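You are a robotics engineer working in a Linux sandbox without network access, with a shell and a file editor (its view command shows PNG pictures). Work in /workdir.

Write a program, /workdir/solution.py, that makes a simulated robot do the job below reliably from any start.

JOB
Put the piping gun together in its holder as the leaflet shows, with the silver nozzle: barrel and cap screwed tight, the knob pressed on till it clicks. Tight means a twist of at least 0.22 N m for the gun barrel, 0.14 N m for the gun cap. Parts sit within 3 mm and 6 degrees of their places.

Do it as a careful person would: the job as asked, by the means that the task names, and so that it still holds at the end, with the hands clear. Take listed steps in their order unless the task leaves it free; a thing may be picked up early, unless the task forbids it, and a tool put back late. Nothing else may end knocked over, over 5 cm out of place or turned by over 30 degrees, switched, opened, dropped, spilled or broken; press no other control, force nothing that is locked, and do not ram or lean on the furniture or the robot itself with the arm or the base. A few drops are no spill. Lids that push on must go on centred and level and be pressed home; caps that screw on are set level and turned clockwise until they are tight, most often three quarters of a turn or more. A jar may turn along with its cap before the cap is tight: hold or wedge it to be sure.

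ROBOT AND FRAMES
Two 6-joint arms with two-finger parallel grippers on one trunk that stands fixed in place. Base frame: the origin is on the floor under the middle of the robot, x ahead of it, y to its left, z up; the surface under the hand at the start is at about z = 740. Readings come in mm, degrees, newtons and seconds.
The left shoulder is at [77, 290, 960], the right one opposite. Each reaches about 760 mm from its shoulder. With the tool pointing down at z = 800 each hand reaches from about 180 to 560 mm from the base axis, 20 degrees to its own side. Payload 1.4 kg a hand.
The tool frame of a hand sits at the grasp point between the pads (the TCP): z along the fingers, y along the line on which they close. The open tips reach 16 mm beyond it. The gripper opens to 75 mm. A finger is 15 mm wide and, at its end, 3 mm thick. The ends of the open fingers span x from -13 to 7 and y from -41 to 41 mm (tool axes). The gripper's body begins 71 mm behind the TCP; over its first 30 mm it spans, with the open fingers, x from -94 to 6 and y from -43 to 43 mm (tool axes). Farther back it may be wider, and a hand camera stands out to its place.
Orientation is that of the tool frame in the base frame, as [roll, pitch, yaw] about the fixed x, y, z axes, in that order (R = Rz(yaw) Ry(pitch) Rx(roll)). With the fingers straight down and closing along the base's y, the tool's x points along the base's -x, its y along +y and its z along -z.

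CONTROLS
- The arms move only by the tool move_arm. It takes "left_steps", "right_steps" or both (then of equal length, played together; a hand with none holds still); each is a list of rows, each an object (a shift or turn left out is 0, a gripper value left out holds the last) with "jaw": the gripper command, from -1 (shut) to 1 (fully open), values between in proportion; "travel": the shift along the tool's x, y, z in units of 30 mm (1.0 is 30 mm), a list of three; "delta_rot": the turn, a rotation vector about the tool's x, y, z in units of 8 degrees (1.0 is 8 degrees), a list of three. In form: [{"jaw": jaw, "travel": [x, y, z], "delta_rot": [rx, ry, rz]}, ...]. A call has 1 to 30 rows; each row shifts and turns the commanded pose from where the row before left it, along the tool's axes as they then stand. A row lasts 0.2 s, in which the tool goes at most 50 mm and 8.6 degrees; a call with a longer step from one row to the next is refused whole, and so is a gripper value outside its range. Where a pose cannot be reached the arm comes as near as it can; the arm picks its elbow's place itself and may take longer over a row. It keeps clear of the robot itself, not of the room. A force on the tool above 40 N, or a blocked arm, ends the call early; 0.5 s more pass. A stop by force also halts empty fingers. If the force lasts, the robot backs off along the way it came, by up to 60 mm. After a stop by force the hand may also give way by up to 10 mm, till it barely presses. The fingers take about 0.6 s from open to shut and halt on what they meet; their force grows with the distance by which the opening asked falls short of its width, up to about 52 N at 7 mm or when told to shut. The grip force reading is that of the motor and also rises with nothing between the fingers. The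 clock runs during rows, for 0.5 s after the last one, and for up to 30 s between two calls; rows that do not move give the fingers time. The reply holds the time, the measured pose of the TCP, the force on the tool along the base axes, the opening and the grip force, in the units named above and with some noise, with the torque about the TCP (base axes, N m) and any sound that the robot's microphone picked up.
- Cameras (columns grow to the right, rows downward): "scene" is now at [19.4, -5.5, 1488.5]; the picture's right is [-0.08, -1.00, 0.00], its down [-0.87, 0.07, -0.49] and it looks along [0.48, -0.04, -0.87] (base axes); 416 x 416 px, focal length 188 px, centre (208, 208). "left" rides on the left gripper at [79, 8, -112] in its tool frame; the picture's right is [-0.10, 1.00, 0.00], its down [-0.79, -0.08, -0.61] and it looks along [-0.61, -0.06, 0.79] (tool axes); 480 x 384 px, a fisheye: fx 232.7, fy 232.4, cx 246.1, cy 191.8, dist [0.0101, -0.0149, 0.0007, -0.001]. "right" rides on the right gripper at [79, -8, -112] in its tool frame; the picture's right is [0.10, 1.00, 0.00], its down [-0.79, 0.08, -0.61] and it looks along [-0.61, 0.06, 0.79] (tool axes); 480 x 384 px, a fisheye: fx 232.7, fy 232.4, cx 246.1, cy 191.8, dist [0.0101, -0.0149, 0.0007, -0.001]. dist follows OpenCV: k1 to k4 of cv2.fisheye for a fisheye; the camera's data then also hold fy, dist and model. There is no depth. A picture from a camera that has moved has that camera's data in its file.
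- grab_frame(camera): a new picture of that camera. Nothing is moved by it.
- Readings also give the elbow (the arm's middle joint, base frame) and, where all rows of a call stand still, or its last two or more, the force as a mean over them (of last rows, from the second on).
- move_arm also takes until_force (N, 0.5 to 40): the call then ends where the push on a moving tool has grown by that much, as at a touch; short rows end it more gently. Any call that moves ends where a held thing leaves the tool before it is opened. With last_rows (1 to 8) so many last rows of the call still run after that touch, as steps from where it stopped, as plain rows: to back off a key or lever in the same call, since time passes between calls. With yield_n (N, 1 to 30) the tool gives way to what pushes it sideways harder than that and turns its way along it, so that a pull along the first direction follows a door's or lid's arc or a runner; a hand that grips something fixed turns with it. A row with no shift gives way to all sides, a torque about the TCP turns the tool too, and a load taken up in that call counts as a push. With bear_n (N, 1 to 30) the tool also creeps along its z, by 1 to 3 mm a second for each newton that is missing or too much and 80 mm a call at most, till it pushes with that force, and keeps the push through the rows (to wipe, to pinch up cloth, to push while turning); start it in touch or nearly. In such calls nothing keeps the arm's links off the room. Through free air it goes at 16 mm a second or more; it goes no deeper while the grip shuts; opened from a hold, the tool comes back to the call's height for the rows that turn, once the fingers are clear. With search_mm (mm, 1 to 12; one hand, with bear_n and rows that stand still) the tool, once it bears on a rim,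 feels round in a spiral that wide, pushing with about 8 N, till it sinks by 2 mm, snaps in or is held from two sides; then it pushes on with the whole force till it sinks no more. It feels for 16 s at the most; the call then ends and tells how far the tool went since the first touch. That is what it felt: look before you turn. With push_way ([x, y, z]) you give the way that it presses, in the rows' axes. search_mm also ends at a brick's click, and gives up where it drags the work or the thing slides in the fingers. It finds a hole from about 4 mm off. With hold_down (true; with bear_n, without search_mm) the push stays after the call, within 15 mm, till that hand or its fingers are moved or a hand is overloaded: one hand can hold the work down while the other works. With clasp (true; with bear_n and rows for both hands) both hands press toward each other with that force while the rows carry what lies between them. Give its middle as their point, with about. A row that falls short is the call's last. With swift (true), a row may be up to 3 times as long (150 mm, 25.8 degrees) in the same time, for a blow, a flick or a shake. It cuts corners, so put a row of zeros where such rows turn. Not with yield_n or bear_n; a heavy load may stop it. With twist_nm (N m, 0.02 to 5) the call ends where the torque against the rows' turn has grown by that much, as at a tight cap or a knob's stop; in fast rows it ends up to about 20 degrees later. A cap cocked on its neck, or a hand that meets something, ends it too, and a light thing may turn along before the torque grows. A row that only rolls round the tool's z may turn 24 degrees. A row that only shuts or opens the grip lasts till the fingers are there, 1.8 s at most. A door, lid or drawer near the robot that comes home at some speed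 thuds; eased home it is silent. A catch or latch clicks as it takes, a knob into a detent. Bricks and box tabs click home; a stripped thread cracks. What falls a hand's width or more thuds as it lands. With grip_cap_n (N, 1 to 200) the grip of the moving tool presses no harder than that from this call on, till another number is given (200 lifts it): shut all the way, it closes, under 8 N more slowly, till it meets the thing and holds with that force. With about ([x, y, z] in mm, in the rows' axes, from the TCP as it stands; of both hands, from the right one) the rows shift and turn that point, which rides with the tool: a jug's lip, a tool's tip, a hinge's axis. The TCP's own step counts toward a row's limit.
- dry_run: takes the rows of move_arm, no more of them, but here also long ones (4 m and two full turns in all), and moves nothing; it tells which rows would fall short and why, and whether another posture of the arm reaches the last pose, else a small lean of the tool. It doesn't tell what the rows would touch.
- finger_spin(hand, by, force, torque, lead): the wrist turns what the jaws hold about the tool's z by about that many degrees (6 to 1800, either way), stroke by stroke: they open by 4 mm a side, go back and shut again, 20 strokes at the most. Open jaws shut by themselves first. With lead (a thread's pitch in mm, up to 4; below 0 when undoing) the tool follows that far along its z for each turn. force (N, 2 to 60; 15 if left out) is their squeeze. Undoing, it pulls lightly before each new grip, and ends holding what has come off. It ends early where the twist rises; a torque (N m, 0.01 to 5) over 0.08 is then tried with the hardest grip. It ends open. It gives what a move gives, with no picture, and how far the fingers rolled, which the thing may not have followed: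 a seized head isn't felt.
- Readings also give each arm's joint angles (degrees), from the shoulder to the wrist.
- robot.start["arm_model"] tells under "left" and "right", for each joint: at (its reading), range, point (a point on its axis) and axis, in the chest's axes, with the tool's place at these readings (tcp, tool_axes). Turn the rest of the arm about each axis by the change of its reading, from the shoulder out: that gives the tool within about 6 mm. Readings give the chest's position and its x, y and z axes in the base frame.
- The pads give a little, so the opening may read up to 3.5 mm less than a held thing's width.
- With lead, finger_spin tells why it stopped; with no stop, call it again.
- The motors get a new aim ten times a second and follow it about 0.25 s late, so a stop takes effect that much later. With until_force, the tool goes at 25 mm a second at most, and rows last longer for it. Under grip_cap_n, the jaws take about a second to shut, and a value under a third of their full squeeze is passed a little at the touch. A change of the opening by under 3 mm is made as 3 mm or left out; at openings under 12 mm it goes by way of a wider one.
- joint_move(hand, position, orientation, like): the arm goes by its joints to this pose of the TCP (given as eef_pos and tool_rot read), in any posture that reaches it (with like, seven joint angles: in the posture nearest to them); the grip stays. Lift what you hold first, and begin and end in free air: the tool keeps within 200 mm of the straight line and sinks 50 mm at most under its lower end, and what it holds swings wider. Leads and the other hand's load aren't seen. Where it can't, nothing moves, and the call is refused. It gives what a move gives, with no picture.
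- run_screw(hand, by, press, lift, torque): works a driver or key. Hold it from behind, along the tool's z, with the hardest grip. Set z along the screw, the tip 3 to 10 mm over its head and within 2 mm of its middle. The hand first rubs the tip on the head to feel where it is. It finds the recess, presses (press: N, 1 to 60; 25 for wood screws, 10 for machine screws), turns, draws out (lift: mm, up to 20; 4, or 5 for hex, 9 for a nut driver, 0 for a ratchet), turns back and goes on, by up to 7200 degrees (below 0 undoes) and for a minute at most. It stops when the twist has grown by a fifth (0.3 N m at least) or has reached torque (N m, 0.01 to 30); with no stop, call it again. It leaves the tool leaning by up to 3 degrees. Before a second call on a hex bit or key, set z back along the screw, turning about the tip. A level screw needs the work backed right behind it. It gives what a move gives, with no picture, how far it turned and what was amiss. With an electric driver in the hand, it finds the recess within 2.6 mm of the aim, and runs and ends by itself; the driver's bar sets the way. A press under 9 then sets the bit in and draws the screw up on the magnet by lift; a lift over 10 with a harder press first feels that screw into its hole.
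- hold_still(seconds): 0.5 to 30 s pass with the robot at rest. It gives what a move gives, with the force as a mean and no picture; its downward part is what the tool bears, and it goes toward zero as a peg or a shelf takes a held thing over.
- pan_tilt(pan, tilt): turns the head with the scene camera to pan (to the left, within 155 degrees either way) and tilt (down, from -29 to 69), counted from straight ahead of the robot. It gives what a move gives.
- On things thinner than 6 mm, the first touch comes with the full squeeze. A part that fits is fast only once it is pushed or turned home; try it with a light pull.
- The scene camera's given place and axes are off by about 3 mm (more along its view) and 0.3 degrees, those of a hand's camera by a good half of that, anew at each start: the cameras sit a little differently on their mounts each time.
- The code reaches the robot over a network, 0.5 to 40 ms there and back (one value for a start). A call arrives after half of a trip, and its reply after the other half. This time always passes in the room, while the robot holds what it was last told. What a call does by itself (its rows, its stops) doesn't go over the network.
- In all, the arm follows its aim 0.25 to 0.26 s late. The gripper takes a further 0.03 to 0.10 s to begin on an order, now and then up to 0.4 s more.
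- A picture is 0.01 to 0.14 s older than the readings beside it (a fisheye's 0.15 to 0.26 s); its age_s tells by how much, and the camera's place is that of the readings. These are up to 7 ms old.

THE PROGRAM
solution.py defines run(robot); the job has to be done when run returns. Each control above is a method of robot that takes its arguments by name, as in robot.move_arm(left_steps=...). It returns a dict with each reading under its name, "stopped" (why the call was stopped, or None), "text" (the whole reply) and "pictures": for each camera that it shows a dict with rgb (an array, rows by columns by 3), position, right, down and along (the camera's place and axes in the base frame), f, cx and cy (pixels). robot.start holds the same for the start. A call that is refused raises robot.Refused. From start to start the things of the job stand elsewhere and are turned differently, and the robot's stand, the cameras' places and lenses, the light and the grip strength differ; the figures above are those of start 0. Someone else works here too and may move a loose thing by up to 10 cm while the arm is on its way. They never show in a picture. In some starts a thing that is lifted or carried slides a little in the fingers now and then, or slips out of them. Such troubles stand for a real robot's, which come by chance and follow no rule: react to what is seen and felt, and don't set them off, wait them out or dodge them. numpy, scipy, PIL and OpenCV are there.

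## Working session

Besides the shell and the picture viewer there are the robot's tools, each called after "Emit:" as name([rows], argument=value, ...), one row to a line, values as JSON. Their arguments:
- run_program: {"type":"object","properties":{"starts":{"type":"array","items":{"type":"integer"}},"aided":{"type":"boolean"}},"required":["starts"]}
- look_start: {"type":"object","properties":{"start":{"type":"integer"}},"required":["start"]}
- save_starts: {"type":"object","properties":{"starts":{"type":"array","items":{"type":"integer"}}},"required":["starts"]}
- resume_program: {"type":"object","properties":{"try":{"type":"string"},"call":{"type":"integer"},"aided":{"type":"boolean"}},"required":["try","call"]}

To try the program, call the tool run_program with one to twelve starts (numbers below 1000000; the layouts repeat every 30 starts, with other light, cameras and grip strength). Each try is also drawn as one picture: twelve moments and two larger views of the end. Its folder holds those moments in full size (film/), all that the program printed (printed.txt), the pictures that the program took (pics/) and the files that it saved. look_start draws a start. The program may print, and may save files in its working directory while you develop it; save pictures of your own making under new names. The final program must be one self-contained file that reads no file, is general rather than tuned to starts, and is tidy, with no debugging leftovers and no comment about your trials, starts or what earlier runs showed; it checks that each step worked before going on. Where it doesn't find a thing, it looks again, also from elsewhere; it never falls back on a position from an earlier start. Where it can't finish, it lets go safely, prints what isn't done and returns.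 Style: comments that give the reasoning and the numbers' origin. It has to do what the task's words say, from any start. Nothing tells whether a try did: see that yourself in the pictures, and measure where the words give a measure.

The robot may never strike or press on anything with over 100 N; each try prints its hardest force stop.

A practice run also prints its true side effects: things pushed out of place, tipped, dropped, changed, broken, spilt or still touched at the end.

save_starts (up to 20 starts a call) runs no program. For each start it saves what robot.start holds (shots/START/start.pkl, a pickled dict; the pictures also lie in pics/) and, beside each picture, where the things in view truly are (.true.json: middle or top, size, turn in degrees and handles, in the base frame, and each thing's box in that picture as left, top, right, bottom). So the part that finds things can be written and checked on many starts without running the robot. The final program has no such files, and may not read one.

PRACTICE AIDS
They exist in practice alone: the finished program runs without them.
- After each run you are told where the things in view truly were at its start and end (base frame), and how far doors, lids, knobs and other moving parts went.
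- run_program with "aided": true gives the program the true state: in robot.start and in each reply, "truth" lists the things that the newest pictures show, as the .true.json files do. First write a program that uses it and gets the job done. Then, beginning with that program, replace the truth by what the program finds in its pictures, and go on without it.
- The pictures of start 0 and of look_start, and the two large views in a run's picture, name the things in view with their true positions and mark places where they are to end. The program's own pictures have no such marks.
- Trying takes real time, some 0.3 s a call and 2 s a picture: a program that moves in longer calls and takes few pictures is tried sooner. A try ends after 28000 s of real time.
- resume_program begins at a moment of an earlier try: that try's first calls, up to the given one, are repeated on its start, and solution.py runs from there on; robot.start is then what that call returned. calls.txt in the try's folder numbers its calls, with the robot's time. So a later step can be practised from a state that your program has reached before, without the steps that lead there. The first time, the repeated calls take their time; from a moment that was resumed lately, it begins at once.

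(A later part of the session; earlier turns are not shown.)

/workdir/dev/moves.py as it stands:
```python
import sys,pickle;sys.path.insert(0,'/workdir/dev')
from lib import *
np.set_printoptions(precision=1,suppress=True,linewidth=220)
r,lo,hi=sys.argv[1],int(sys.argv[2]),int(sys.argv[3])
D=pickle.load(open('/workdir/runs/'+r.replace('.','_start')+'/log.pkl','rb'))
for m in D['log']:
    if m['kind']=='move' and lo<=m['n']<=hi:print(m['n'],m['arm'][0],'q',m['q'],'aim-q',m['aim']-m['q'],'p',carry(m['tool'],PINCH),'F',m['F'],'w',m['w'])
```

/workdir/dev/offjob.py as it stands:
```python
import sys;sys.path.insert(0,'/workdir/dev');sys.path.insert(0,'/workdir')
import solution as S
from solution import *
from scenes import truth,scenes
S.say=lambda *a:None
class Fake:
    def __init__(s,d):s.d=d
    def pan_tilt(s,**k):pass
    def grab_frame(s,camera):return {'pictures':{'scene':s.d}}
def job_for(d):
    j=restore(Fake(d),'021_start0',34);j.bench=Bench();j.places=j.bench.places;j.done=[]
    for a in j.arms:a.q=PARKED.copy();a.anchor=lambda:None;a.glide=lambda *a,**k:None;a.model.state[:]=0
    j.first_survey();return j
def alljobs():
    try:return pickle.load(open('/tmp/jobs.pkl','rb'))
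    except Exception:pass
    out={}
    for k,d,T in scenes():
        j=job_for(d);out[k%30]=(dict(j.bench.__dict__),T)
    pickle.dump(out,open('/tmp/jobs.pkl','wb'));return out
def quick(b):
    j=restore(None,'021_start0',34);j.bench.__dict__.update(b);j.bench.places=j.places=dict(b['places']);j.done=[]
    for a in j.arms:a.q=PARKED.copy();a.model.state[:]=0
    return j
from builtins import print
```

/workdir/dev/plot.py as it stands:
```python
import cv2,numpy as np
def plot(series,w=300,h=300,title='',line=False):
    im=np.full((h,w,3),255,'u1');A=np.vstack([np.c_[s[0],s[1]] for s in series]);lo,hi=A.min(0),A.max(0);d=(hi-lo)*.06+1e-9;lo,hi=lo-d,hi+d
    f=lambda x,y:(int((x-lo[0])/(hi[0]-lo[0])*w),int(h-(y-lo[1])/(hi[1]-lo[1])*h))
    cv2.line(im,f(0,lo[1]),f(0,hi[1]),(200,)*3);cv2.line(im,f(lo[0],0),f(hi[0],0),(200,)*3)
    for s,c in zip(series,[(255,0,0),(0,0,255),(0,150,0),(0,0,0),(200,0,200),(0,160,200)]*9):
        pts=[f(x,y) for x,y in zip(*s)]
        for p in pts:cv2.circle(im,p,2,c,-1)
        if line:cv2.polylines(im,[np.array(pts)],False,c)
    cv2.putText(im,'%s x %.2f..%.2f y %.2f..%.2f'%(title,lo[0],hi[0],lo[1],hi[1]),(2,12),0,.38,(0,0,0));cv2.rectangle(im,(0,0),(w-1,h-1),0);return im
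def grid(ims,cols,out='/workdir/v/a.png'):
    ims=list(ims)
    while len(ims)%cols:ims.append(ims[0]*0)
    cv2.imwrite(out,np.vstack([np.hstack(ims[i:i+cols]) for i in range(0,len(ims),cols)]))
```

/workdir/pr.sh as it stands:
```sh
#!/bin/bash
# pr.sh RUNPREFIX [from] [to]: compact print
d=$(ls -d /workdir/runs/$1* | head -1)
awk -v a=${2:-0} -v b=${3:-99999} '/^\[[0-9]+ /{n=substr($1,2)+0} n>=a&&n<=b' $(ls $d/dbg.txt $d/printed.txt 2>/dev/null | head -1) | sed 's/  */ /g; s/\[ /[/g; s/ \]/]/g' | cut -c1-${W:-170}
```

Emit:
run_program(starts=[72,74,75,76,77,78,79,80,81,83,84,85], aided=true)

```text
start 72: the program ran to its end; ended at 1026 s after 757 calls; force stops 0; side effects: none; picture: runs/028_start72/film.png
truly, at the start (base frame, mm): gun collar middle [298.0, 280.0, 752.0], turned -179.0 degrees; round nozzle middle [523.0, 332.0, 757.0], turned 36.0 degrees; gun plunger middle [315.0, -278.0, 807.0], turned -164.0 degrees; dose sleeve middle [484.0, -53.0, 751.0], turned -48.0 degrees; gun barrel middle [302.0, 60.0, 760.0], turned 152.0 degrees; gun cap middle [564.0, 89.0, 749.0], turned 85.0 degrees; gun knob middle [384.0, -219.0, 752.0], turned 55.0 degrees; star nozzle middle [425.0, 204.0, 762.0], turned -90.0 degrees; nozzle block middle [425.0, 240.0, 750.0], turned -90.0 degrees
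truly, at the end (base frame, mm): gun collar middle [435.0, 50.0, 802.0], turned 148.0 degrees; dose sleeve middle [434.0, 50.0, 902.0], turned -30.0 degrees; gun barrel middle [435.0, 50.0, 840.0], turned 65.0 degrees; gun cap middle [435.0, 50.0, 882.0], turned 65.0 degrees; gun knob middle [435.0, 50.0, 935.0], turned 93.0 degrees; mill crank middle [340.0, 540.0, 749.0], turned 0.0 degrees; thumb nut middle [330.0, 625.0, 748.0], turned -90.0 degrees; thumb nut middle [330.0, 685.0, 748.0], turned -90.0 degrees; long shaft roller middle [453.0, 582.0, 770.0], turned 16.0 degrees; roller rest middle [495.0, 605.0, 747.0], turned -90.0 degrees; short shaft roller middle [537.0, 605.0, 770.0], turned 1.0 degrees; nozzle block middle [425.0, 240.0, 750.0], turned -90.0 degrees; star nozzle middle [425.0, 204.0, 762.0], turned -90.0 degrees
150 Trouble: right hand out of reach, approached as far as the arm can.
196 Trouble: the barrel does not sit on the gun.
221 Trouble: the hand meets something.
757 The piping gun is put together.

start 74: the program ran to its end; ended at 936 s after 721 calls; force stops 0; side effects: none; picture: runs/028_start74/film.png
truly, at the start (base frame, mm): gun collar middle [530.0, 132.0, 752.0], turned 42.0 degrees; round nozzle middle [282.0, 131.0, 757.0], turned -57.0 degrees; gun plunger middle [435.0, -183.0, 807.0], turned 116.0 degrees; dose sleeve middle [386.0, -16.0, 751.0], turned 99.0 degrees; gun barrel middle [260.0, 242.0, 760.0], turned 146.0 degrees; gun cap middle [518.0, 6.0, 749.0], turned 82.0 degrees; gun knob middle [310.0, -145.0, 752.0], turned -140.0 degrees; star nozzle middle [425.0, 254.0, 762.0], turned -90.0 degrees; nozzle block middle [425.0, 290.0, 750.0], turned -90.0 degrees; leaflet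 middle [725.0, 22.0, 873.0], turned -103.0 degrees
truly, at the end (base frame, mm): gun collar middle [435.0, 100.0, 802.0], turned 28.0 degrees; dose sleeve middle [435.0, 100.0, 902.0], turned 131.0 degrees; gun barrel middle [435.0, 100.0, 840.0], turned 176.0 degrees; gun cap middle [435.0, 100.0, 882.0], turned 80.0 degrees; gun knob middle [435.0, 100.0, 935.0], turned -107.0 degrees; mill crank middle [340.0, 590.0, 749.0], turned 0.0 degrees; thumb nut middle [330.0, 675.0, 748.0], turned -90.0 degrees; long shaft roller middle [453.0, 632.0, 770.0], turned 16.0 degrees; thumb nut middle [330.0, 735.0, 748.0], turned -90.0 degrees; nozzle block middle [425.0, 290.0, 750.0], turned -90.0 degrees; star nozzle middle [425.0, 254.0, 762.0], turned -90.0 degrees; roller rest middle [495.0, 655.0, 747.0], turned -90.0 degrees; short shaft roller middle [537.0, 655.0, 770.0], turned 1.0 degrees
166 Trouble: the barrel has to be taken anew.
721 The piping gun is put together.

start 75: the program ran to its end; ended at 843 s after 638 calls; force stops 0; side effects: none; picture: runs/028_start75/film.png
truly, at the start (base frame, mm): gun collar middle [551.0, 130.0, 752.0], turned -82.0 degrees; round nozzle middle [265.0, 169.0, 757.0], turned 120.0 degrees; gun plunger middle [310.0, -233.0, 807.0], turned 127.0 degrees; dose sleeve middle [406.0, -80.0, 751.0], turned -153.0 degrees; gun barrel middle [302.0, 1.0, 760.0], turned 103.0 degrees; gun cap middle [420.0, -166.0, 749.0], turned -13.0 degrees; gun knob middle [574.0, 49.0, 752.0], turned -155.0 degrees; star nozzle middle [425.0, 154.0, 762.0], turned -90.0 degrees; nozzle block middle [425.0, 190.0, 750.0], turned -90.0 degrees
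truly, at the end (base frame, mm): gun collar middle [435.0, 0.0, 802.0], turned -152.0 degrees; dose sleeve middle [435.0, 0.0, 902.0], turned -174.0 degrees; gun barrel middle [435.0, 0.0, 840.0], turned -138.0 degrees; gun cap middle [435.0, 0.0, 882.0], turned 6.0 degrees; gun knob middle [434.0, 1.0, 935.0], turned -175.0 degrees; thumb nut middle [330.0, 575.0, 748.0], turned -90.0 degrees; mill crank middle [340.0, 490.0, 749.0], turned 0.0 degrees; thumb nut middle [330.0, 635.0, 748.0], turned -90.0 degrees; long shaft roller middle [453.0, 532.0, 770.0], turned 16.0 degrees; roller rest middle [495.0, 555.0, 747.0], turned -90.0 degrees; short shaft roller middle [537.0, 555.0, 770.0], turned 1.0 degrees
638 The piping gun is put together.

start 76: the program ran to its end; ended at 935 s after 744 calls; force stops 0; side effects: none; picture: runs/028_start76/film.png
truly, at the start (base frame, mm): gun collar middle [571.0, 221.0, 752.0], turned -131.0 degrees; round nozzle middle [382.0, 175.0, 757.0], turned -63.0 degrees; gun plunger middle [663.0, 114.0, 807.0], turned 175.0 degrees; dose sleeve middle [461.0, -185.0, 751.0], turned -73.0 degrees; gun barrel middle [599.0, 382.0, 760.0], turned -143.0 degrees; gun cap middle [516.0, -58.0, 749.0], turned 26.0 degrees; gun knob middle [300.0, -84.0, 752.0], turned -160.0 degrees; star nozzle middle [475.0, 254.0, 762.0], turned -90.0 degrees; nozzle block middle [475.0, 290.0, 750.0], turned -90.0 degrees; mill crank middle [390.0, 590.0, 749.0], turned 0.0 degrees
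truly, at the end (base frame, mm): gun collar middle [485.0, 100.0, 802.0], turned -92.0 degrees; gun plunger middle [484.0, 101.0, 865.0], turned 163.0 degrees; dose sleeve middle [485.0, 100.0, 902.0], turned -33.0 degrees; gun barrel middle [485.0, 100.0, 840.0], turned -28.0 degrees; gun cap middle [485.0, 100.0, 882.0], turned 35.0 degrees; gun knob middle [484.0, 101.0, 935.0], turned -129.0 degrees; mill crank middle [390.0, 590.0, 749.0], turned 0.0 degrees; thumb nut middle [380.0, 675.0, 748.0], turned -90.0 degrees; long shaft roller middle [503.0, 632.0, 770.0], turned 16.0 degrees; nozzle block middle [475.0, 290.0, 750.0], turned -90.0 degrees; star nozzle middle [475.0, 254.0, 762.0], turned -90.0 degrees; roller rest middle [545.0, 655.0, 747.0], turned -90.0 degrees; short shaft roller middle [587.0, 655.0, 770.0], turned 1.0 degrees
145 Trouble: the barrel is no longer there.
610 Trouble: the sleeve has to be taken anew.
744 The piping gun is put together.

start 77: the program ran to its end; ended at 912 s after 685 calls; force stops 0; side effects: none; picture: runs/028_start77/film.png
truly, at the start (base frame, mm): gun collar middle [304.0, -31.0, 752.0], turned -68.0 degrees; round nozzle middle [334.0, -176.0, 757.0], turned 57.0 degrees; gun plunger middle [387.0, 42.0, 807.0], turned 100.0 degrees; dose sleeve middle [644.0, -176.0, 751.0], turned -103.0 degrees; gun barrel middle [607.0, 133.0, 760.0], turned 139.0 degrees; gun cap middle [587.0, 38.0, 749.0], turned 152.0 degrees; gun knob middle [389.0, -58.0, 752.0], turned -124.0 degrees; star nozzle middle [475.0, 104.0, 762.0], turned -90.0 degrees; nozzle block middle [475.0, 140.0, 750.0], turned -90.0 degrees; mill crank middle [390.0, 440.0, 749.0], turned 0.0 degrees
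truly, at the end (base frame, mm): gun collar middle [485.0, -50.0, 802.0], turned -92.0 degrees; gun plunger middle [485.0, -50.0, 865.0], turned 90.0 degrees; gun barrel middle [485.0, -50.0, 840.0], turned 59.0 degrees; gun cap middle [485.0, -50.0, 882.0], turned 112.0 degrees; gun knob middle [485.0, -50.0, 935.0], turned -130.0 degrees; thumb nut middle [380.0, 525.0, 748.0], turned -90.0 degrees; thumb nut middle [380.0, 585.0, 748.0], turned -90.0 degrees; mill crank middle [390.0, 440.0, 749.0], turned 0.0 degrees; long shaft roller middle [503.0, 482.0, 770.0], turned 16.0 degrees; roller rest middle [545.0, 505.0, 747.0], turned -90.0 degrees; short shaft roller middle [587.0, 505.0, 770.0], turned 1.0 degrees
56 Trouble: the collar is no longer there.
685 The piping gun is put together.

start 78: the program ran to its end; ended at 856 s after 674 calls; force stops 0; side effects: none; picture: runs/028_start78/film.png
truly, at the start (base frame, mm): gun collar middle [234.0, 246.0, 752.0], turned -124.0 degrees; round nozzle middle [391.0, -50.0, 757.0], turned -122.0 degrees; gun plunger middle [542.0, 196.0, 807.0], turned 133.0 degrees; dose sleeve middle [428.0, -193.0, 751.0], turned -7.0 degrees; gun barrel middle [509.0, 23.0, 760.0], turned -117.0 degrees; gun cap middle [458.0, 230.0, 749.0], turned -114.0 degrees; gun knob middle [266.0, 158.0, 752.0], turned 150.0 degrees; star nozzle middle [375.0, 254.0, 762.0], turned -90.0 degrees; nozzle block middle [375.0, 290.0, 750.0], turned -90.0 degrees; mill crank middle [290.0, 590.0, 749.0], turned 0.0 degrees
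truly, at the end (base frame, mm): gun collar middle [385.0, 100.0, 802.0], turned -92.0 degrees; dose sleeve middle [385.0, 101.0, 902.0], turned 34.0 degrees; gun barrel middle [385.0, 100.0, 840.0], turned 114.0 degrees; gun cap middle [385.0, 100.0, 882.0], turned -136.0 degrees; gun knob middle [385.0, 100.0, 935.0], turned 170.0 degrees; mill crank middle [290.0, 590.0, 749.0], turned 0.0 degrees; thumb nut middle [280.0, 675.0, 748.0], turned -90.0 degrees; long shaft roller middle [403.0, 632.0, 770.0], turned 16.0 degrees; thumb nut middle [280.0, 735.0, 748.0], turned -90.0 degrees; nozzle block middle [375.0, 290.0, 750.0], turned -90.0 degrees; star nozzle middle [375.0, 254.0, 762.0], turned -90.0 degrees; roller rest middle [445.0, 655.0, 747.0], turned -90.0 degrees; short shaft roller middle [487.0, 655.0, 770.0], turned 1.0 degrees
674 The piping gun is put together.

start 79: the program ran to its end; ended at 964 s after 714 calls; force stops 0; side effects: none; picture: runs/028_start79/film.png
truly, at the start (base frame, mm): gun collar middle [297.0, 162.0, 752.0], turned -144.0 degrees; round nozzle middle [383.0, 240.0, 757.0], turned 153.0 degrees; gun plunger middle [462.0, -153.0, 807.0], turned -19.0 degrees; dose sleeve middle [525.0, -46.0, 751.0], turned 72.0 degrees; gun barrel middle [550.0, -161.0, 760.0], turned 129.0 degrees; gun cap middle [507.0, 48.0, 749.0], turned 98.0 degrees; gun knob middle [279.0, -114.0, 752.0], turned 17.0 degrees; star nozzle middle [425.0, 104.0, 762.0], turned -90.0 degrees; nozzle block middle [425.0, 140.0, 750.0], turned -90.0 degrees
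truly, at the end (base frame, mm): gun collar middle [435.0, -50.0, 802.0], turned -152.0 degrees; gun plunger middle [434.0, -50.0, 865.0], turned -9.0 degrees; dose sleeve middle [435.0, -50.0, 902.0], turned 57.0 degrees; gun barrel middle [435.0, -50.0, 840.0], turned -145.0 degrees; gun cap middle [435.0, -50.0, 882.0], turned 86.0 degrees; gun knob middle [434.0, -50.0, 935.0], turned -1.0 degrees; thumb nut middle [330.0, 525.0, 748.0], turned -90.0 degrees; thumb nut middle [330.0, 585.0, 748.0], turned -90.0 degrees; mill crank middle [340.0, 440.0, 749.0], turned 0.0 degrees; long shaft roller middle [453.0, 482.0, 770.0], turned 16.0 degrees; roller rest middle [495.0, 505.0, 747.0], turned -90.0 degrees; short shaft roller middle [537.0, 505.0, 770.0], turned 1.0 degrees
157 Trouble: the barrel is not in the fingers as it should be.
158 Trouble: stopped in row 1 (right hand): the held thing left the tool; the commanded pose is now the measured one.
635 Trouble: the knob is no longer there.
714 The piping gun is put together.

start 80: the program ran to its end; ended at 867 s after 661 calls; force stops 0; side effects: none; picture: runs/028_start80/film.png
truly, at the start (base frame, mm): gun collar middle [505.0, -72.0, 752.0], turned -76.0 degrees; round nozzle middle [375.0, -151.0, 757.0], turned 163.0 degrees; gun plunger middle [554.0, 8.0, 807.0], turned 157.0 degrees; dose sleeve middle [221.0, -321.0, 751.0], turned -158.0 degrees; gun barrel middle [242.0, -156.0, 760.0], turned 81.0 degrees; gun cap middle [365.0, -271.0, 749.0], turned 15.0 degrees; gun knob middle [299.0, -51.0, 752.0], turned 10.0 degrees; star nozzle middle [375.0, 104.0, 762.0], turned -90.0 degrees; nozzle block middle [375.0, 140.0, 750.0], turned -90.0 degrees
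truly, at the end (base frame, mm): gun collar middle [385.0, -50.0, 802.0], turned -32.0 degrees; gun plunger middle [384.0, -50.0, 865.0], turned 124.0 degrees; dose sleeve middle [384.0, -49.0, 902.0], turned 87.0 degrees; gun barrel middle [385.0, -50.0, 840.0], turned -152.0 degrees; gun cap middle [385.0, -50.0, 882.0], turned 43.0 degrees; gun knob middle [384.0, -50.0, 935.0], turned 0.0 degrees; thumb nut middle [280.0, 525.0, 748.0], turned -90.0 degrees; thumb nut middle [280.0, 585.0, 748.0], turned -90.0 degrees; mill crank middle [290.0, 440.0, 749.0], turned 0.0 degrees; long shaft roller middle [403.0, 482.0, 770.0], turned 16.0 degrees; roller rest middle [445.0, 505.0, 747.0], turned -90.0 degrees; short shaft roller middle [487.0, 505.0, 770.0], turned 1.0 degrees
54 Trouble: the collar is no longer there.
661 The piping gun is put together.

start 81: the program ran to its end; ended at 878 s after 661 calls; force stops 0; side effects: none; picture: runs/028_start81/film.png
truly, at the start (base frame, mm): gun collar middle [622.0, 167.0, 752.0], turned 36.0 degrees; round nozzle middle [487.0, -204.0, 757.0], turned -123.0 degrees; gun plunger middle [520.0, -101.0, 807.0], turned 21.0 degrees; dose sleeve middle [402.0, -189.0, 751.0], turned -59.0 degrees; gun barrel middle [510.0, -1.0, 760.0], turned -87.0 degrees; gun cap middle [274.0, -120.0, 749.0], turned 177.0 degrees; gun knob middle [347.0, -253.0, 752.0], turned -67.0 degrees; star nozzle middle [425.0, 54.0, 762.0], turned -90.0 degrees; nozzle block middle [425.0, 90.0, 750.0], turned -90.0 degrees; mill crank middle [340.0, 390.0, 749.0], turned 0.0 degrees
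truly, at the end (base frame, mm): gun collar middle [435.0, -100.0, 802.0], turned -32.0 degrees; round nozzle middle [435.0, -100.0, 778.0], turned -153.0 degrees; gun plunger middle [436.0, -100.0, 865.0], turned 2.0 degrees; dose sleeve middle [435.0, -100.0, 902.0], turned -59.0 degrees; gun barrel middle [435.0, -100.0, 840.0], turned -102.0 degrees; gun cap middle [435.0, -100.0, 882.0], turned 167.0 degrees; gun knob middle [436.0, -100.0, 935.0], turned -46.0 degrees; thumb nut middle [330.0, 535.0, 748.0], turned -90.0 degrees; thumb nut middle [330.0, 475.0, 748.0], turned -90.0 degrees; mill crank middle [340.0, 390.0, 749.0], turned 0.0 degrees; long shaft roller middle [453.0, 432.0, 770.0], turned 16.0 degrees; roller rest middle [495.0, 455.0, 747.0], turned -90.0 degrees; short shaft roller middle [537.0, 455.0, 770.0], turned 1.0 degrees; flour drawer middle [365.0, 820.0, 761.0], turned -90.0 degrees
100 Trouble: the nozzle is no longer there.
661 The piping gun is put together.

start 83: the program ran to its end; ended at 895 s after 716 calls; force stops 0; side effects: none; picture: runs/028_start83/film.png
truly, at the start (base frame, mm): gun collar middle [426.0, 278.0, 752.0], turned 133.0 degrees; round nozzle middle [552.0, 174.0, 757.0], turned 78.0 degrees; gun plunger middle [424.0, -160.0, 807.0], turned 80.0 degrees; dose sleeve middle [503.0, -123.0, 751.0], turned -47.0 degrees; gun barrel middle [481.0, -28.0, 760.0], turned -109.0 degrees; gun cap middle [242.0, -118.0, 749.0], turned -50.0 degrees; gun knob middle [397.0, -218.0, 752.0], turned -77.0 degrees; star nozzle middle [375.0, 104.0, 762.0], turned -90.0 degrees; nozzle block middle [375.0, 140.0, 750.0], turned -90.0 degrees; mill crank middle [290.0, 440.0, 749.0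], turned 0.0 degrees; leaflet middle [716.0, -166.0, 873.0], turned -92.0 degrees; long shaft roller middle [403.0, 482.0, 770.0], turned 16.0 degrees
truly, at the end (base frame, mm): gun collar middle [385.0, -50.0, 802.0], turned 28.0 degrees; round nozzle middle [385.0, -50.0, 778.0], turned 22.0 degrees; gun plunger middle [385.0, -50.0, 865.0], turned 98.0 degrees; dose sleeve middle [385.0, -50.0, 902.0], turned -28.0 degrees; gun barrel middle [385.0, -50.0, 840.0], turned 146.0 degrees; gun cap middle [385.0, -50.0, 882.0], turned -80.0 degrees; gun knob middle [385.0, -50.0, 935.0], turned -47.0 degrees; thumb nut middle [280.0, 525.0, 748.0], turned -90.0 degrees; thumb nut middle [280.0, 585.0, 748.0], turned -90.0 degrees; mill crank middle [290.0, 440.0, 749.0], turned 0.0 degrees; long shaft roller middle [403.0, 482.0, 770.0], turned 16.0 degrees; roller rest middle [445.0, 505.0, 747.0], turned -90.0 degrees; short shaft roller middle [487.0, 505.0, 770.0], turned 1.0 degrees; flour drawer middle [315.0, 870.0, 761.0], turned -90.0 degrees
56 Trouble: the collar is no longer there.
716 The piping gun is put together.

start 84: the program ran to its end; ended at 1025 s after 763 calls; force stops 0; side effects: none; picture: runs/028_start84/film.png
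truly, at the start (base frame, mm): gun collar middle [350.0, 237.0, 752.0], turned -153.0 degrees; round nozzle middle [583.0, 286.0, 757.0], turned 93.0 degrees; gun plunger middle [362.0, -113.0, 807.0], turned 99.0 degrees; dose sleeve middle [487.0, -20.0, 751.0], turned 136.0 degrees; gun barrel middle [372.0, 5.0, 760.0], turned 131.0 degrees; gun cap middle [582.0, 133.0, 749.0], turned -127.0 degrees; gun knob middle [572.0, -76.0, 752.0], turned -161.0 degrees; star nozzle middle [475.0, 254.0, 762.0], turned -90.0 degrees; nozzle block middle [475.0, 290.0, 750.0], turned -90.0 degrees
truly, at the end (base frame, mm): gun collar middle [485.0, 100.0, 802.0], turned -152.0 degrees; gun plunger middle [484.0, 100.0, 865.0], turned 137.0 degrees; dose sleeve middle [485.0, 100.0, 902.0], turned 156.0 degrees; gun barrel middle [485.0, 100.0, 840.0], turned -143.0 degrees; gun cap middle [485.0, 100.0, 882.0], turned -128.0 degrees; gun knob middle [484.0, 100.0, 935.0], turned -140.0 degrees; mill crank middle [390.0, 590.0, 749.0], turned 0.0 degrees; thumb nut middle [380.0, 675.0, 748.0], turned -90.0 degrees; long shaft roller middle [503.0, 632.0, 770.0], turned 16.0 degrees; nozzle block middle [475.0, 290.0, 750.0], turned -90.0 degrees; star nozzle middle [475.0, 254.0, 762.0], turned -90.0 degrees; roller rest middle [545.0, 655.0, 747.0], turned -90.0 degrees; short shaft roller middle [587.0, 655.0, 770.0], turned 1.0 degrees
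100 Trouble: the nozzle is no longer there.
140 Trouble: the nozzle has to be taken anew.
763 The piping gun is put together.

start 85: the program ran to its end; ended at 1404 s after 1154 calls; force stops 0; side effects: none; picture: runs/028_start85/film.png
truly, at the start (base frame, mm): gun collar middle [492.0, -56.0, 752.0], turned -140.0 degrees; round nozzle middle [474.0, 22.0, 757.0], turned -180.0 degrees; gun plunger middle [274.0, -47.0, 807.0], turned -46.0 degrees; dose sleeve middle [347.0, -83.0, 751.0], turned 46.0 degrees; gun barrel middle [494.0, 290.0, 760.0], turned 154.0 degrees; gun cap middle [475.0, -253.0, 749.0], turned 12.0 degrees; gun knob middle [203.0, -34.0, 752.0], turned -46.0 degrees; star nozzle middle [375.0, 154.0, 762.0], turned -90.0 degrees; nozzle block middle [375.0, 190.0, 750.0], turned -90.0 degrees; mill crank middle [290.0, 490.0, 749.0], turned 0.0 degrees
truly, at the end (base frame, mm): gun collar middle [385.0, 0.0, 802.0], turned -151.0 degrees; gun plunger middle [385.0, 0.0, 865.0], turned -54.0 degrees; dose sleeve middle [385.0, 0.0, 902.0], turned 5.0 degrees; gun barrel middle [385.0, 0.0, 840.0], turned -61.0 degrees; gun cap middle [385.0, 0.0, 882.0], turned 52.0 degrees; gun knob middle [385.0, 0.0, 935.0], turned -83.0 degrees; mill crank middle [290.0, 490.0, 749.0], turned 0.0 degrees; thumb nut middle [280.0, 575.0, 748.0], turned -90.0 degrees; thumb nut middle [280.0, 635.0, 748.0], turned -90.0 degrees; long shaft roller middle [403.0, 532.0, 770.0], turned 16.0 degrees; roller rest middle [445.0, 555.0, 747.0], turned -90.0 degrees; short shaft roller middle [487.0, 555.0, 770.0], turned 1.0 degrees; nozzle block middle [375.0, 190.0, 750.0], turned -90.0 degrees; star nozzle middle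 [375.0, 154.0, 762.0], turned -90.0 degrees
158 Trouble: stopped in row 4 (left hand): the held thing left the tool; the commanded pose is now the measured one.
1012 Trouble: the sleeve does not go in.
1154 The piping gun is put together.
```

```bash
cd /workdir && W=190 ./pr.sh 028_start72 136 240 | grep -v '^\[[0-9 ]*\] \. \|SNAP\|< add\|PRINT' | head -90
```

```text
[138 198] > inspect barrel
[141 205] recognise barrel None truth [302.0, 60.0, 760.0] yaw 152.0 tilt 90
[144 212] around 0.99 overlap 0.98
[144 212] recognise barrel [297.7 60.3 761.2] tilt 90 head 153 truth [302.0, 60.0, 760.0] yaw 152.0 tilt 90
[144 212] < inspect True
[144 212] > pick barrel
[149 229] fit barrel 0.40 d [0.23 0.89 0.63 -0.1 -0.12 -0.] mid [296.8 59.7 761.6] tilt 89.8 [302.0, 60.0, 760.0] yaw 152.0 tilt 90
[150 230] !! move_arm None {'right hand out of reach, approached as far as the arm can': "row 2 (row 2: the arm would meet the robot's body; short by 14.0 mm and 0.0 degrees)"}
[150 230] < pick TROUBLE right hand out of reach, approached as far as the arm can
[150 230] > recover barrel
[153 233] > add barrel
[153 233] > find barrel
[153 233] > survey
[158 244] > inspect barrel
[161 251] around 1.00 overlap 0.98
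[161 251] recognise barrel [297.1 59.5 761.3] tilt 90 head 153 truth [302.0, 60.0, 760.0] yaw 152.0 tilt 90
[161 251] < inspect True
[161 251] > pick barrel
[166 268] fit barrel 0.48 d [-1.44 -0.25 -0.3 0.01 -0.06 -0.] mid [297.8 60.3 762.4] tilt 89.8 [302.0, 60.0, 760.0] yaw 152.0 tilt 90
[169 270] fit barrel 0.52 d [0.17 -0.07 0.34 0.05 0.06 -0.] mid [297.5 60.4 762.2] tilt 89.9 [302.0, 60.0, 760.0] yaw 152.0 tilt 90
[175 277] fit barrel 0.55 d [-2.03 1.01 -0.58 0.28 -0.01 0.01] mid [296.2 57.2 800.5] tilt 90.1 [300.0, 58.0, 799.0] yaw 64.0 tilt 90
[175 277] load barrel moved [0.4 -0.3 0.9 -0.1 0.1 0.2] 
[175 277] > put_on right
[179 286] fit holder 0.67 d [-0.3 -1.45 -1.04 -0.2 -0.05 -0.11] mid [430.6 47.7 767.8] tilt 0.2 
[179 286] fit barrel 0.52 d [0.96 -0.83 0.5 0.37 0.32 0.02] mid [430.2 49.5 869.5] tilt 1.0 [435.0, 52.0, 871.0] yaw -129.0 tilt 0
[179 286] load barrel moved [0.3 -0. 0.9 0. 0.3 -0.1] 
[182 288] fit holder 0.68 d [0.34 -0.43 0.01 -0.06 -0.05 -0.18] mid [431.3 48.7 768.9] tilt 0.1 
[182 288] fit barrel 0.18 d [-0.89 0.19 -0.49 0.07 -0.07 0.01] mid [428.5 47.3 856.9] tilt 5.6 [434.0, 52.0, 864.0] yaw -129.0 tilt 0
[182 288] fit barrel 0.37 d [-1.99 0.74 -1.1 -0.38 0.39 -0.] mid [433.3 53.8 856.6] tilt 3.4 [434.0, 52.0, 864.0] yaw -129.0 tilt 0
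[182 288] load barrel moved [5. 0.4 6.5 0.2 -4.3 -0.7] SLID
[183 288] sink barrel right gap 1.94 away -4.68 side -1.99 pitch 75 Fz 0.50
[183 288] > let_go right
[186 292] > confirm barrel 68 right
[188 293] fit holder 0.63 d [-1.24 1.26 0.08 0.04 0.05 0.21] mid [429.8 50.3 768.9] tilt 0.1 
[188 293] fit barrel 0.09 d [-0.6 -0.89 0.04 -0.95 1.01 -0.] mid [431.2 48.9 837.] tilt 1.4 [423.0, 146.0, 760.0] yaw 89.0 tilt 90
[193 308] fit holder 0.55 d [0.41 -0.03 0.15 -0.01 -0.06 0.01] mid [431.4 49.1 769.] tilt 0.1 
[193 308] fit barrel 0.11 d [-0.36 0.62 -0.12 0.45 0.39 -0.] mid [430.9 49.3 840.9] tilt 0.6 [423.0, 146.0, 760.0] yaw 89.0 tilt 90
[196 312] fit holder 0.60 d [0.18 0.74 -0.16 0.06 0.04 0.07] mid [431.2 49.8 768.7] tilt 0.1 
[196 312] fit barrel 0.13 d [-0.83 -0.48 -1.11 -0.24 0.25 -0.] mid [430.3 48.8 836.9] tilt 0.3 [423.0, 146.0, 760.0] yaw 89.0 tilt 90
[196 312] < confirm False
[196 312] > recover barrel
[199 316] > add barrel
[199 316] > confirm barrel 68
[203 329] fit holder 0.49 d [-0.21 0.18 0.3 0.02 0.04 -0.02] mid [430.8 49.3 769.1] tilt 0.0 
[203 329] fit barrel 0.10 d [-0.35 -0.45 -1.09 -0.01 -0.03 -0.] mid [430.6 48.6 835.9] tilt 0.0 [423.0, 146.0, 760.0] yaw 89.0 tilt 90
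[207 342] fit holder 0.57 d [-0. 0.03 0.05 0.01 -0.01 -0.] mid [431. 49.1 768.9] tilt 0.0 
[207 342] fit barrel 0.10 d [-1.93 0.58 -1.76 -0.27 2.06 0.] mid [430.7 49.9 841.2] tilt 2.1 [423.0, 146.0, 760.0] yaw 89.0 tilt 90
[207 342] < confirm False
[207 342] > find barrel
[207 342] > survey
[210 349] > inspect barrel
[213 357] around 0.80 overlap 0.97
[213 357] recognise barrel [420. 146.2 761.1] tilt 90 head -1 truth [423.0, 146.0, 760.0] yaw 89.0 tilt 90
[213 357] < inspect True
[213 357] > pick barrel
[216 364] fit barrel 0.43 d [-0.37 -0.07 -0.44 0.08 -0.25 -0.] mid [417.6 146. 760.5] tilt 90.4 [423.0, 146.0, 760.0] yaw 89.0 tilt 90
[219 367] fit barrel 0.48 d [-0.03 -0.2 -0.09 0.11 -0.29 -0.] mid [417.5 146.2 760.2] tilt 90.7 [423.0, 146.0, 760.0] yaw 89.0 tilt 90
[221 369] < pick TROUBLE the hand meets something
[221 369] > recover barrel
[224 372] > add barrel
[224 372] > find barrel
[224 372] > survey
[227 378] > inspect barrel
[230 385] around 0.79 overlap 0.97
[230 385] recognise barrel [418.2 145.8 760.8] tilt 90 head -1 truth [423.0, 146.0, 760.0] yaw 89.0 tilt 90
[230 385] < inspect True
[230 385] > pick barrel
[233 390] fit barrel 0.40 d [0.48 0.7 -0.33 0.23 0.2 -0.] mid [417.9 146.6 760.5] tilt 90.2 [423.0, 146.0, 760.0] yaw 89.0 tilt 90
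[236 392] fit barrel 0.49 d [-0.23 -0.02 0.14 0.14 0.17 -0.] mid [418. 146.4 760.6] tilt 90.5 [423.0, 146.0, 760.0] yaw 89.0 tilt 90
```

```bash
cd /workdir && python dev/fits.py 028.72:179,182 -holder +raw; cat dev/fits.py
```

```text
2
# fits.py RUN:lo[-hi][,..] ... [-name]: best fit of each name in each picture
import sys,glob,pickle,zlib;sys.path.insert(0,'/workdir/dev')
from lib import *
from plot import grid as G
ims=[];skip=[a[1:] for a in sys.argv[1:] if a[0]=='-'];raw='+raw' in sys.argv;box=([int(a[4:]) for a in sys.argv if a[:4]=='+box']+[200])[0]
for a in sys.argv[1:]:
  if a[0] in'-+':continue
  r,ns=a.split(':');d='/workdir/runs/'+r.replace('.','_start');D=pickle.load(open(d+'/log.pkl','rb'));B={}
  R=[(int(x.split('-')[0]),int(x.split('-')[-1])) for x in ns.split(',')]
  for f in D['log']:
    if f['kind']=='fit' and any(lo<=f['n']<=hi for lo,hi in R) and f['name'] not in skip and f['score']>B.get((f['n'],f['name']),{'score':-1})['score']:B[f['n'],f['name']]=f
  for f in B.values():
    p=Picture(D['pics'][f['n']]);p.pose=f['cam'];p.usable=np.frombuffer(zlib.decompress(f['usable']),'u1').reshape(p.usable.shape)
    im=draw(p,[(f['name'],f['pose'])],f['others'],300/box,box,dots=not raw);cv2.putText(im,'%s %d %s %.2f'%(r,f['n'],f['name'],f['score']),(4,16),0,.5,(0,255,255),1);ims.append(cv2.resize(im,(300,300)))
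print(len(ims));G(ims[:20],min(5,len(ims)))
```

View /workdir/v/a.png

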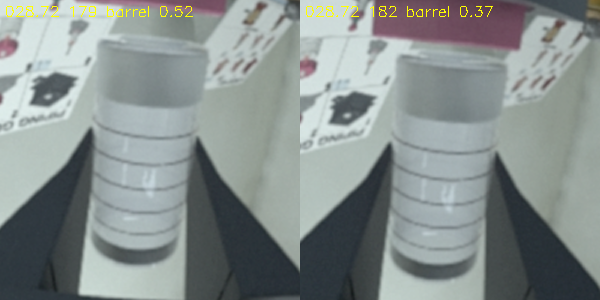

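```bash
cd /workdir && python dev/moves.py 028.72 145 151; python dev/moves.py 028.72 217 222; cd dev; python why.py 028.72:150 028.72:221; cd ..; W=190 ./pr.sh 028_start76 570 625 | grep -v '^\[[0-9 ]*\] \. \|SNAP\|< add\|PRINT' | head -50
```

```text
145 l q [-49.7   0.1 100.4  69.7  90.   -0.1] aim-q [-0.3 -0.1 -0.4  0.3 -0.   0.1] p [232.8 506.7 982.7] F [0.8, 0.8, -0.9] w 74.5
147 r q [ 68.1  51.7  69.3  67.6  96.1 -81.4] aim-q [ 0.3  0.6 -0.4  0.2  0.1 -0.5] p [283.8  66.9 808.7] F [1.8, 1.7, 0.9] w 61.9
150 r q [ 68.3  51.9  69.7  66.8  96.1 -81.4] aim-q [ 0.   0.   0.   0.   0.  -0.1] p [283.4  67.6 805. ] F [0.0, 0.3, 0.2] w 61.9
151 r q [ 68.3  51.9  69.7  66.8  96.1 -81.4] aim-q [0. 0. 0. 0. 0. 0.] p [283.4  67.6 805. ] F [0.7, -0.4, 0.5] w 61.9
217 l q [19.3 65.6 49.1 75.  88.8 17.6] aim-q [-0.2 -0.   0.9 -0.5 -0.1  0.2] p [450.2 143.4 781.2] F [0.4, -0.5, 0.2] w 61.6
220 l q [19.3 66.3 51.2 72.1 88.8 17.7] aim-q [-0.4  0.4  1.  -1.1 -0.1 -0. ] p [448.9 143.9 765.9] F [2.3, -0.9, 3.8] w 61.6
221 l q [19.2 66.2 51.6 71.7 88.8 17.7] aim-q [-0.4  0.8  1.4 -1.6 -0.  -0.1] p [449.4 144.2 764.8] F [1.2, -0.5, 6.1] w 61.5
222 l q [19.2 66.2 51.3 72.2 88.8 17.7] aim-q [ 0.   0.   0.3 -0.5  0.  -0. ] p [448.8 144.4 766.4] F [-1.0, 0.3, 0.5] w 61.6
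028.72:150 [ 68.  52.  70.  67.  96. -81.] [0.0, 0.3, 0.2]
  12 plinth [-84.  28. -72.  17.] [189.  98. 874.]
  15 plinth [-78.  41. -68.  14.] [189.  84. 873.]
  23 barrel [ -1. -32.  15.   2.] [297.  95. 794.]
  24 barrel [  6. -32.  15.   2.] [303.  92. 795.]
  52 table [ -1. -32.  15.   2.] [297.  95. 794.]
  53 table [  6. -32.  15.   2.] [303.  92. 795.]
  90 holder [  6. -32.  15.   2.] [303.  92. 795.]
  tool z [0.08, -0.22, -0.97] x [0.88, -0.44, 0.17] elbow [ 145.  -83. 1121.] wrist [ 234.  139. 1041.] [230. 126. 968.]
028.72:221 [19. 66. 52. 72. 89. 18.] [1.2, -0.5, 6.1]
  -6 0 [ 1. 34. -6.  6.] [453. 178. 780.]
  -4 0 [ 3. 33.  6.  4.] [449. 177. 768.]
  8 barrel [-7. 33.  5.  4.] [459. 177. 767.]
  8 barrel [ 3. 33.  6.  4.] [449. 177. 768.]
  11 holder [  6. -32.  15.   2.] [443. 112. 760.]
  12 holder [ -1. -32.  15.   2.] [450. 112. 759.]
  17 table [-1. 32. 15.  2.] [451. 176. 758.]
  tool z [-0.17, 0.0, -0.99] x [-0.99, 0.02, 0.17] elbow [ 302.  217. 1065.] wrist [ 534.  139. 1003.] [523. 143. 930.]
[571 734] > confirm cap 135.50 left
[573 735] fit holder 0.64 d [-0.07 -0.09 -0.2 -0.02 0.03 0.06] mid [485.6 96.9 768.6] tilt 0.0 
[573 735] fit cap 0.77 d [0.1 0. 0.45 0.3 0.38 -0.] mid [485.8 96.9 881.4] tilt 0.5 [485.0, 100.0, 882.0] yaw 34.0 tilt 0
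[573 735] < confirm True
[573 735] > add sleeve
[573 735] > find sleeve
[573 735] > survey
[576 742] > inspect sleeve
[579 748] around 1.00 overlap 0.93
[579 748] recognise sleeve [459.6 -189.3 751.4] tilt 0 head -132 truth [461.0, -185.0, 751.0] yaw -73.0 tilt 0
[579 748] < inspect True
[579 748] > pick sleeve
[582 752] fit sleeve 0.84 d [0.2 0.45 -0.67 -0.19 0.12 0.] mid [459.8 -190.8 750.7] tilt 0.1 [461.0, -185.0, 751.0] yaw -73.0 tilt 0
[585 754] fit sleeve 0.71 d [-0.71 -0.89 0.26 0.08 -0.04 0.02] mid [459.1 -189.7 751.] tilt 0.0 [461.0, -185.0, 751.0] yaw -73.0 tilt 0
[598 766] fit sleeve 0.61 d [-0.12 0.02 1. 0.65 -2.87 -0.] mid [455.9 -189.9 792.1] tilt 2.6 [458.0, -185.0, 791.0] yaw -73.0 tilt 0
[598 766] load sleeve moved [-0. 0. -1.3 -0.1 -2.9 0.1] 
[598 766] > put_on right
[598 766] > put_down right
[601 769] fit sleeve 0.61 d [0.05 0.12 -0.52 -0.62 2.78 -0.] mid [402.9 -172.2 793.7] tilt 5.9 [404.0, -169.0, 794.0] yaw -63.0 tilt 3
[601 769] load sleeve moved [-0.1 0.1 2.3 0.2 5.8 -0.2] SLID
[607 774] sink sleeve right gap -0.41 away -0.28 side -0.11 pitch 43 Fz 2.80
[607 774] > let_go right
[610 778] < put_on TROUBLE the sleeve has to be taken anew
[610 778] > recover sleeve
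[613 782] > add sleeve
[613 782] > find sleeve
[613 782] > survey
[616 787] > inspect sleeve
[619 792] around 1.00 overlap 0.95
[619 792] recognise sleeve [399.3 -171.6 751.] tilt 0 head 161 truth [400.0, -168.0, 751.0] yaw -63.0 tilt 0
[619 792] < inspect True
[619 792] > pick sleeve
[624 807] fit sleeve 0.77 d [0.86 0.07 -0.32 -0.06 0.02 -0.02] mid [398.1 -171.5 750.7] tilt 0.1 [400.0, -168.0, 751.0] yaw -63.0 tilt 0
```

```bash
cd /workdir && W=190 ./pr.sh 028_start84 88 175 | grep -v '^\[[0-9 ]*\] \. \|SNAP\|< add\|PRINT' | head -70; W=190 ./pr.sh 028_start85 150 1200 | grep  '> \|< stroke\|sink' | awk '{printf "%s; ", $0}' | cut -c1-6000
```

```text
[89 138] > confirm collar 54 left
[91 139] fit holder 0.58 d [-0.61 -0.17 0.04 0.05 -0.01 -0.03] mid [475.3 102.4 768.9] tilt 0.1 
[91 139] fit collar 0.73 d [-0.49 0.16 -0.05 0.51 -0.02 0.03] mid [475.4 102.6 801.9] tilt 0.5 [485.0, 100.0, 802.0] yaw -150.0 tilt 0
[91 139] < confirm True
[91 139] > add nozzle
[91 139] > find nozzle
[91 139] > survey
[94 145] > inspect nozzle
[97 152] around 0.96 overlap 0.87
[97 152] recognise nozzle [572.8 289.9 756.1] tilt 0 head -43 truth [583.0, 286.0, 757.0] yaw 93.0 tilt 0
[97 152] < inspect True
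[97 152] > pick nozzle
[100 156] fit nozzle 0.00 d [0. 0. 0. 0. 0. 0.] mid [578.8 287.9 756.1] tilt 0.1 [592.0, 215.0, 752.0] yaw 107.0 tilt 68
[100 156] < pick TROUBLE the nozzle is no longer there
[100 156] > recover nozzle
[103 159] > add nozzle
[103 159] > find nozzle
[103 159] > survey
[106 164] > inspect nozzle
[109 172] around 0.75 overlap 0.55
[109 172] recognise nozzle [582.9 197.8 752.3] tilt 68 head 89 truth [592.0, 215.0, 752.0] yaw 107.0 tilt 68
[112 178] around 0.94 overlap 0.60
[112 178] recognise nozzle [582.2 220.8 752.3] tilt 67 head -3 truth [592.0, 215.0, 752.0] yaw 107.0 tilt 68
[115 182] around 0.99 overlap 0.73
[115 182] recognise nozzle [580.7 218.9 751.2] tilt 67 head -3 truth [592.0, 215.0, 752.0] yaw 107.0 tilt 68
[115 182] < inspect True
[115 182] > pick nozzle
[118 186] fit nozzle 0.42 d [2.72 -0.68 0.52 0.02 -0.15 -0.04] mid [582.3 219.5 748.9] tilt 66.6 [592.0, 215.0, 752.0] yaw 107.0 tilt 68
[121 188] fit nozzle 0.39 d [-0.52 0.8 -0.98 0.62 -0.27 -0.29] mid [585. 219.8 749.3] tilt 66.7 [592.0, 215.0, 752.0] yaw 107.0 tilt 68
[127 195] fit nozzle 0.44 d [-1.08 0.66 -0.1 0.35 0.57 -0.01] mid [582.3 219.4 789.5] tilt 68.4 [591.0, 216.0, 790.0] yaw 106.0 tilt 69
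[127 195] load nozzle moved [0.1 0. -0.9 -0. 0.7 0.] 
[127 195] > put_on left
[127 195] > put_down left
[130 200] fit nozzle 0.46 d [-0.71 0.6 0.07 0.18 0.08 -0.] mid [335.5 331.5 796.6] tilt 66.6 [346.0, 329.0, 798.0] yaw 111.0 tilt 67
[130 200] load nozzle moved [-0.2 0.1 0.1 0. -0.5 0.1] 
[137 206] sink nozzle left gap -2.04 away -1.30 side 0.36 pitch 24 Fz 6.90
[137 206] > let_go left
[140 210] < put_on TROUBLE the nozzle has to be taken anew
[140 210] > recover nozzle
[143 213] > add nozzle
[143 213] > find nozzle
[143 213] > survey
[146 217] > inspect nozzle
[149 222] around 1.00 overlap 0.71
[149 222] recognise nozzle [333. 332.1 751.8] tilt 67 head -0 truth [345.0, 330.0, 752.0] yaw 110.0 tilt 68
[152 226] recognise nozzle None truth [345.0, 330.0, 752.0] yaw 110.0 tilt 68
[155 231] around 0.88 overlap 0.64
[155 231] recognise nozzle [339.5 318.8 751.9] tilt 68 head 103 truth [345.0, 330.0, 752.0] yaw 110.0 tilt 68
[158 238] recognise nozzle None truth [345.0, 330.0, 752.0] yaw 110.0 tilt 68
[158 238] < inspect False
[158 238] > inspect nozzle
[161 244] recognise nozzle None truth [345.0, 330.0, 752.0] yaw 110.0 tilt 68
[164 248] around 0.73 overlap 0.85
[164 248] recognise nozzle [377. 569.4 752.4] tilt 67 head 19 truth [345.0, 330.0, 752.0] yaw 110.0 tilt 68
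[167 252] recognise nozzle None truth [345.0, 330.0, 752.0] yaw 110.0 tilt 68
[170 258] recognise nozzle None truth [345.0, 330.0, 752.0] yaw 110.0 tilt 68
[170 258] < inspect False
[170 258] > inspect nozzle
[173 262] around 1.00 overlap 0.68
[173 262] recognise nozzle [332.8 331.8 751.5] tilt 67 head -0 truth [345.0, 330.0, 752.0] yaw 110.0 tilt 68
[158 236] > recover barrel; [162 241] > add barrel; [162 241] > find barrel; [162 241] > survey; [166 247] > inspect barrel; [172 258] > pick barrel; [183 272] > put_on left; [203 294] sink barrel left gap 6.23 away 1.28 side 0.82 pitch 70 Fz 5.20; [203 294] > rub 2.50; [211 303] sink barrel left gap 6.67 away -1.05 side 0.27 pitch 70 Fz 4.20; [211 303] > rub 5; [219 313] sink barrel left gap 6.48 away -1.07 side 0.25 pitch 70 Fz 3.60; [236 326] sink barrel left gap 6.87 away 0.96 side 0.69 pitch 70 Fz 3.50; [236 326] > rub 2.50; [244 335] sink barrel left gap 7.37 away -0.25 side 1.03 pitch 70 Fz 3.60; [244 335] > rub 5; [252 345] sink barrel left gap 6.55 away -1.05 side -0.05 pitch 70 Fz 5.10; [269 358] sink barrel left gap 6.25 away 0.10 side 0.19 pitch 69 Fz 6.60; [269 358] > rub 2.50; [277 367] sink barrel left gap 6.12 away -1.20 side 0.67 pitch 69 Fz 5.60; [277 367] > rub 5; [285 377] sink barrel left gap 5.91 away -1.49 side 0.10 pitch 69 Fz 5.50; [302 390] sink barrel left gap 6.09 away 0.27 side -0.31 pitch 69 Fz 6.10; [302 390] > rub 2.50; [310 399] sink barrel left gap 6.09 away -0.45 side 0.14 pitch 69 Fz 5.30; [310 399] > rub 5; [318 409] sink barrel left gap 5.48 away -1.70 side -1.43 pitch 69 Fz 5.60; [337 423] sink barrel left gap -3.67 away -0.14 side -0.88 pitch 65 Fz 5.30; [337 423] > let_go left; [340 426] > confirm barrel 68 left; [342 427] > fasten barrel; [347 439] > stroke left barrel 180.00 15 18 0.12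; [363 457] < stroke 180.00 -0.06; [364 462] > stroke left barrel 180.00 15 18 0.12; [380 479] < stroke 180.00 -0.09; [381 484] > stroke left barrel 180.00 15 18 0.12; [397 502] < stroke 180.00 -0.03; [398 507] > stroke left barrel 180.00 15 18 0.12; [415 524] < stroke 180.00 -0.09; [416 530] > stroke left barrel 180.00 15 18 0.12; [431 546] < stroke 180.00 -0.06; [432 551] > stroke left barrel 180.00 15 18 0.12; [449 570] < stroke 180.00 -0.01; [450 575] > stroke left barrel 180.00 15 18 0.12; [455 582] < stroke 15 0.20; [456 583] > stroke left barrel 50 2 45 0.50; [466 593] < stroke 12 0.59; [468 597] > confirm barrel 57.50 left; [470 598] > add plunger; [470 598] > find plunger; [470 598] > survey; [473 605] > inspect plunger; [476 612] > pick plunger; [488 625] > put_on right; [504 639] sink plunger right gap 81.34 away 0.33 side 0.23 pitch 27 Fz 5.50; [504 639] > rub 2.50; [507 646] sink plunger right gap 81.36 away 3.45 side 0.31 pitch 29 Fz 6.50; [507 646] > rub 5; [510 652] sink plunger right gap 81.86 away 4.44 side -0.32 pitch 29 Fz 6.70; [524 663] sink plunger right gap 83.04 away 0.51 side 0.56 pitch 29 Fz 4.80; [524 663] > rub 2.50; [527 669] sink plunger right gap 83.17 away 4.41 side 0.18 pitch 30 Fz 6.80; [527 669] > rub 5; [529 674] sink plunger right gap 84.17 away 5.38 side -0.19 pitch 31 Fz 2.60; [542 684] sink plunger right gap 81.52 away 0.64 side 0.02 pitch 30 Fz 6.80; [542 684] > rub 2.50; [545 690] sink plunger right gap 81.77 away 3.95 side 0.23 pitch 32 Fz 6.60; [545 690] > rub 5; [548 697] sink plunger right gap 82.09 away 3.76 side -0.03 pitch 32 Fz 3.80; [565 710] sink plunger right gap 83.54 away 5.89 side 0.22 pitch 34 Fz 6.90; [565 710] > rub 2.50; [570 717] sink plunger right gap 83.80 away 5.70 side 0.88 pitch 34 Fz 8.50; [570 717] > rub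 5; [579 728] sink plunger right gap 83.58 away 0.50 side 0.01 pitch 33 Fz 7.70; [606 749] sink plunger right gap -2.75 away 1.21 side 0.58 pitch 38 Fz 6.20; [606 749] > let_go right; [609 753] > confirm plunger 61.50 right; [611 754] > add cap; [611 754] > find cap; [611 754] > survey; [614 761] > inspect cap; [617 769] > pick cap; [633 788] > put_on right; [657 809] sink cap right gap -2.01 away 0.31 side 0.32 pitch 20 Fz 8.00; [657 809] > let_go right; [660 813] > confirm cap 146 right; [662 814] > fasten cap; [667 820] > stroke right cap 180.00 15 18 0.12; [683 838] < stroke 180.00 -0.06; [684 844] > stroke right cap 180.00 15 18 0.12; [700 861] < stroke 180.00 -0.05; [701 866] > stroke right cap 180.00 15 18 0.12; [719 885] < stroke 180.00 -0.05; [720 890] > stroke right cap 180.00 15 18 0.12; [737 909] < stroke 180.00 -0.01; [738 914] > stroke right cap 180.00 15 18 0.12; [755 932] < stroke 180.00 -0.02; [756 937] > stroke right cap 180.00 15 18 0.12; [773 955] < stroke 180.00 0.13; [774 961] > stroke right cap 50 2 45 0.36; [784 970] < stroke 10 0.43; [786 975] > confirm cap 135.50 right; [788 976] > add sleeve; [788 976] > find sleeve; [788 976] > survey; [791 983] > inspect sleeve; [794 989] > pick sleeve; [806 1006] > put_on right; [824 1022] sink sleeve right gap 42.18 away 0.24 side -0.07 pitch 50 Fz 5.80; [824 1022] > rub 2.50; [832 1032] sink sleeve right gap 42.31 away -0.38 side -0.65 pitch 50 Fz 6.60; [832 1032] > rub 5; [840 1042] sink sleeve right gap 42.65 away -1.14 side -1.22 pitch 50 Fz 4.60; [856 1054] sink sleeve right gap 43.19 away 0.46 side -0.16 pitch 53 Fz 5.10; [856 1054] > rub 2.50; [864 1064] sink sleeve right gap 42.94 away -0.01 side -1.97 pitch 52 Fz 5.30; [864 1064] > rub 5; [873 1075] sink sleeve right gap 43.07 away -0.81 side -1.24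 pitch 53 Fz 5.40; [889 1087] sink sleeve right gap 43.38 away -0.84 side -0.10 pitch 53 Fz 4.00; [889 1087] > rub 2.50; [897 1097] sink sleeve right gap 43.01 away -1.03 side -0.40 pitch 53 Fz 4.60; [897 1097] > rub 5; [905 1107] sink sleeve right gap 43.60 away -0.40 side 0.50 pitch 53 Fz 5.30; [921 1118] sink sleeve right gap 43.47 away -0.59 side 0.83 pitch 53 Fz 6.30; [921 1118] > rub 2.50; [929 1128] sink sleeve right gap 43.74 away 0.62 side -0.45 pitch 52 Fz 6.00; [929 1128] > rub 5; [937 1138] sink sleeve right gap 43.34 away -0.33 side -0.52 pitch 53 Fz 5.60; [953 1150] sink sleeve right gap 43.28 away -0.28 side 0.48 pitch 53 Fz 6.70; [953 1150] > rub 2.50; [961 1160] sink sleeve right gap 43.49 away -0.13 side -0.99 pitch 52 Fz 5.20; [961 1160] > rub 5; [969 1170] sink sleeve right gap 43.69 away -0.04 side -0.60 pitch 53 Fz 5.30; [985 1182] sink sleeve right gap 42.93 away -0.82 side -0.10 pitch 52 Fz 5.70; [985 1182] >
```

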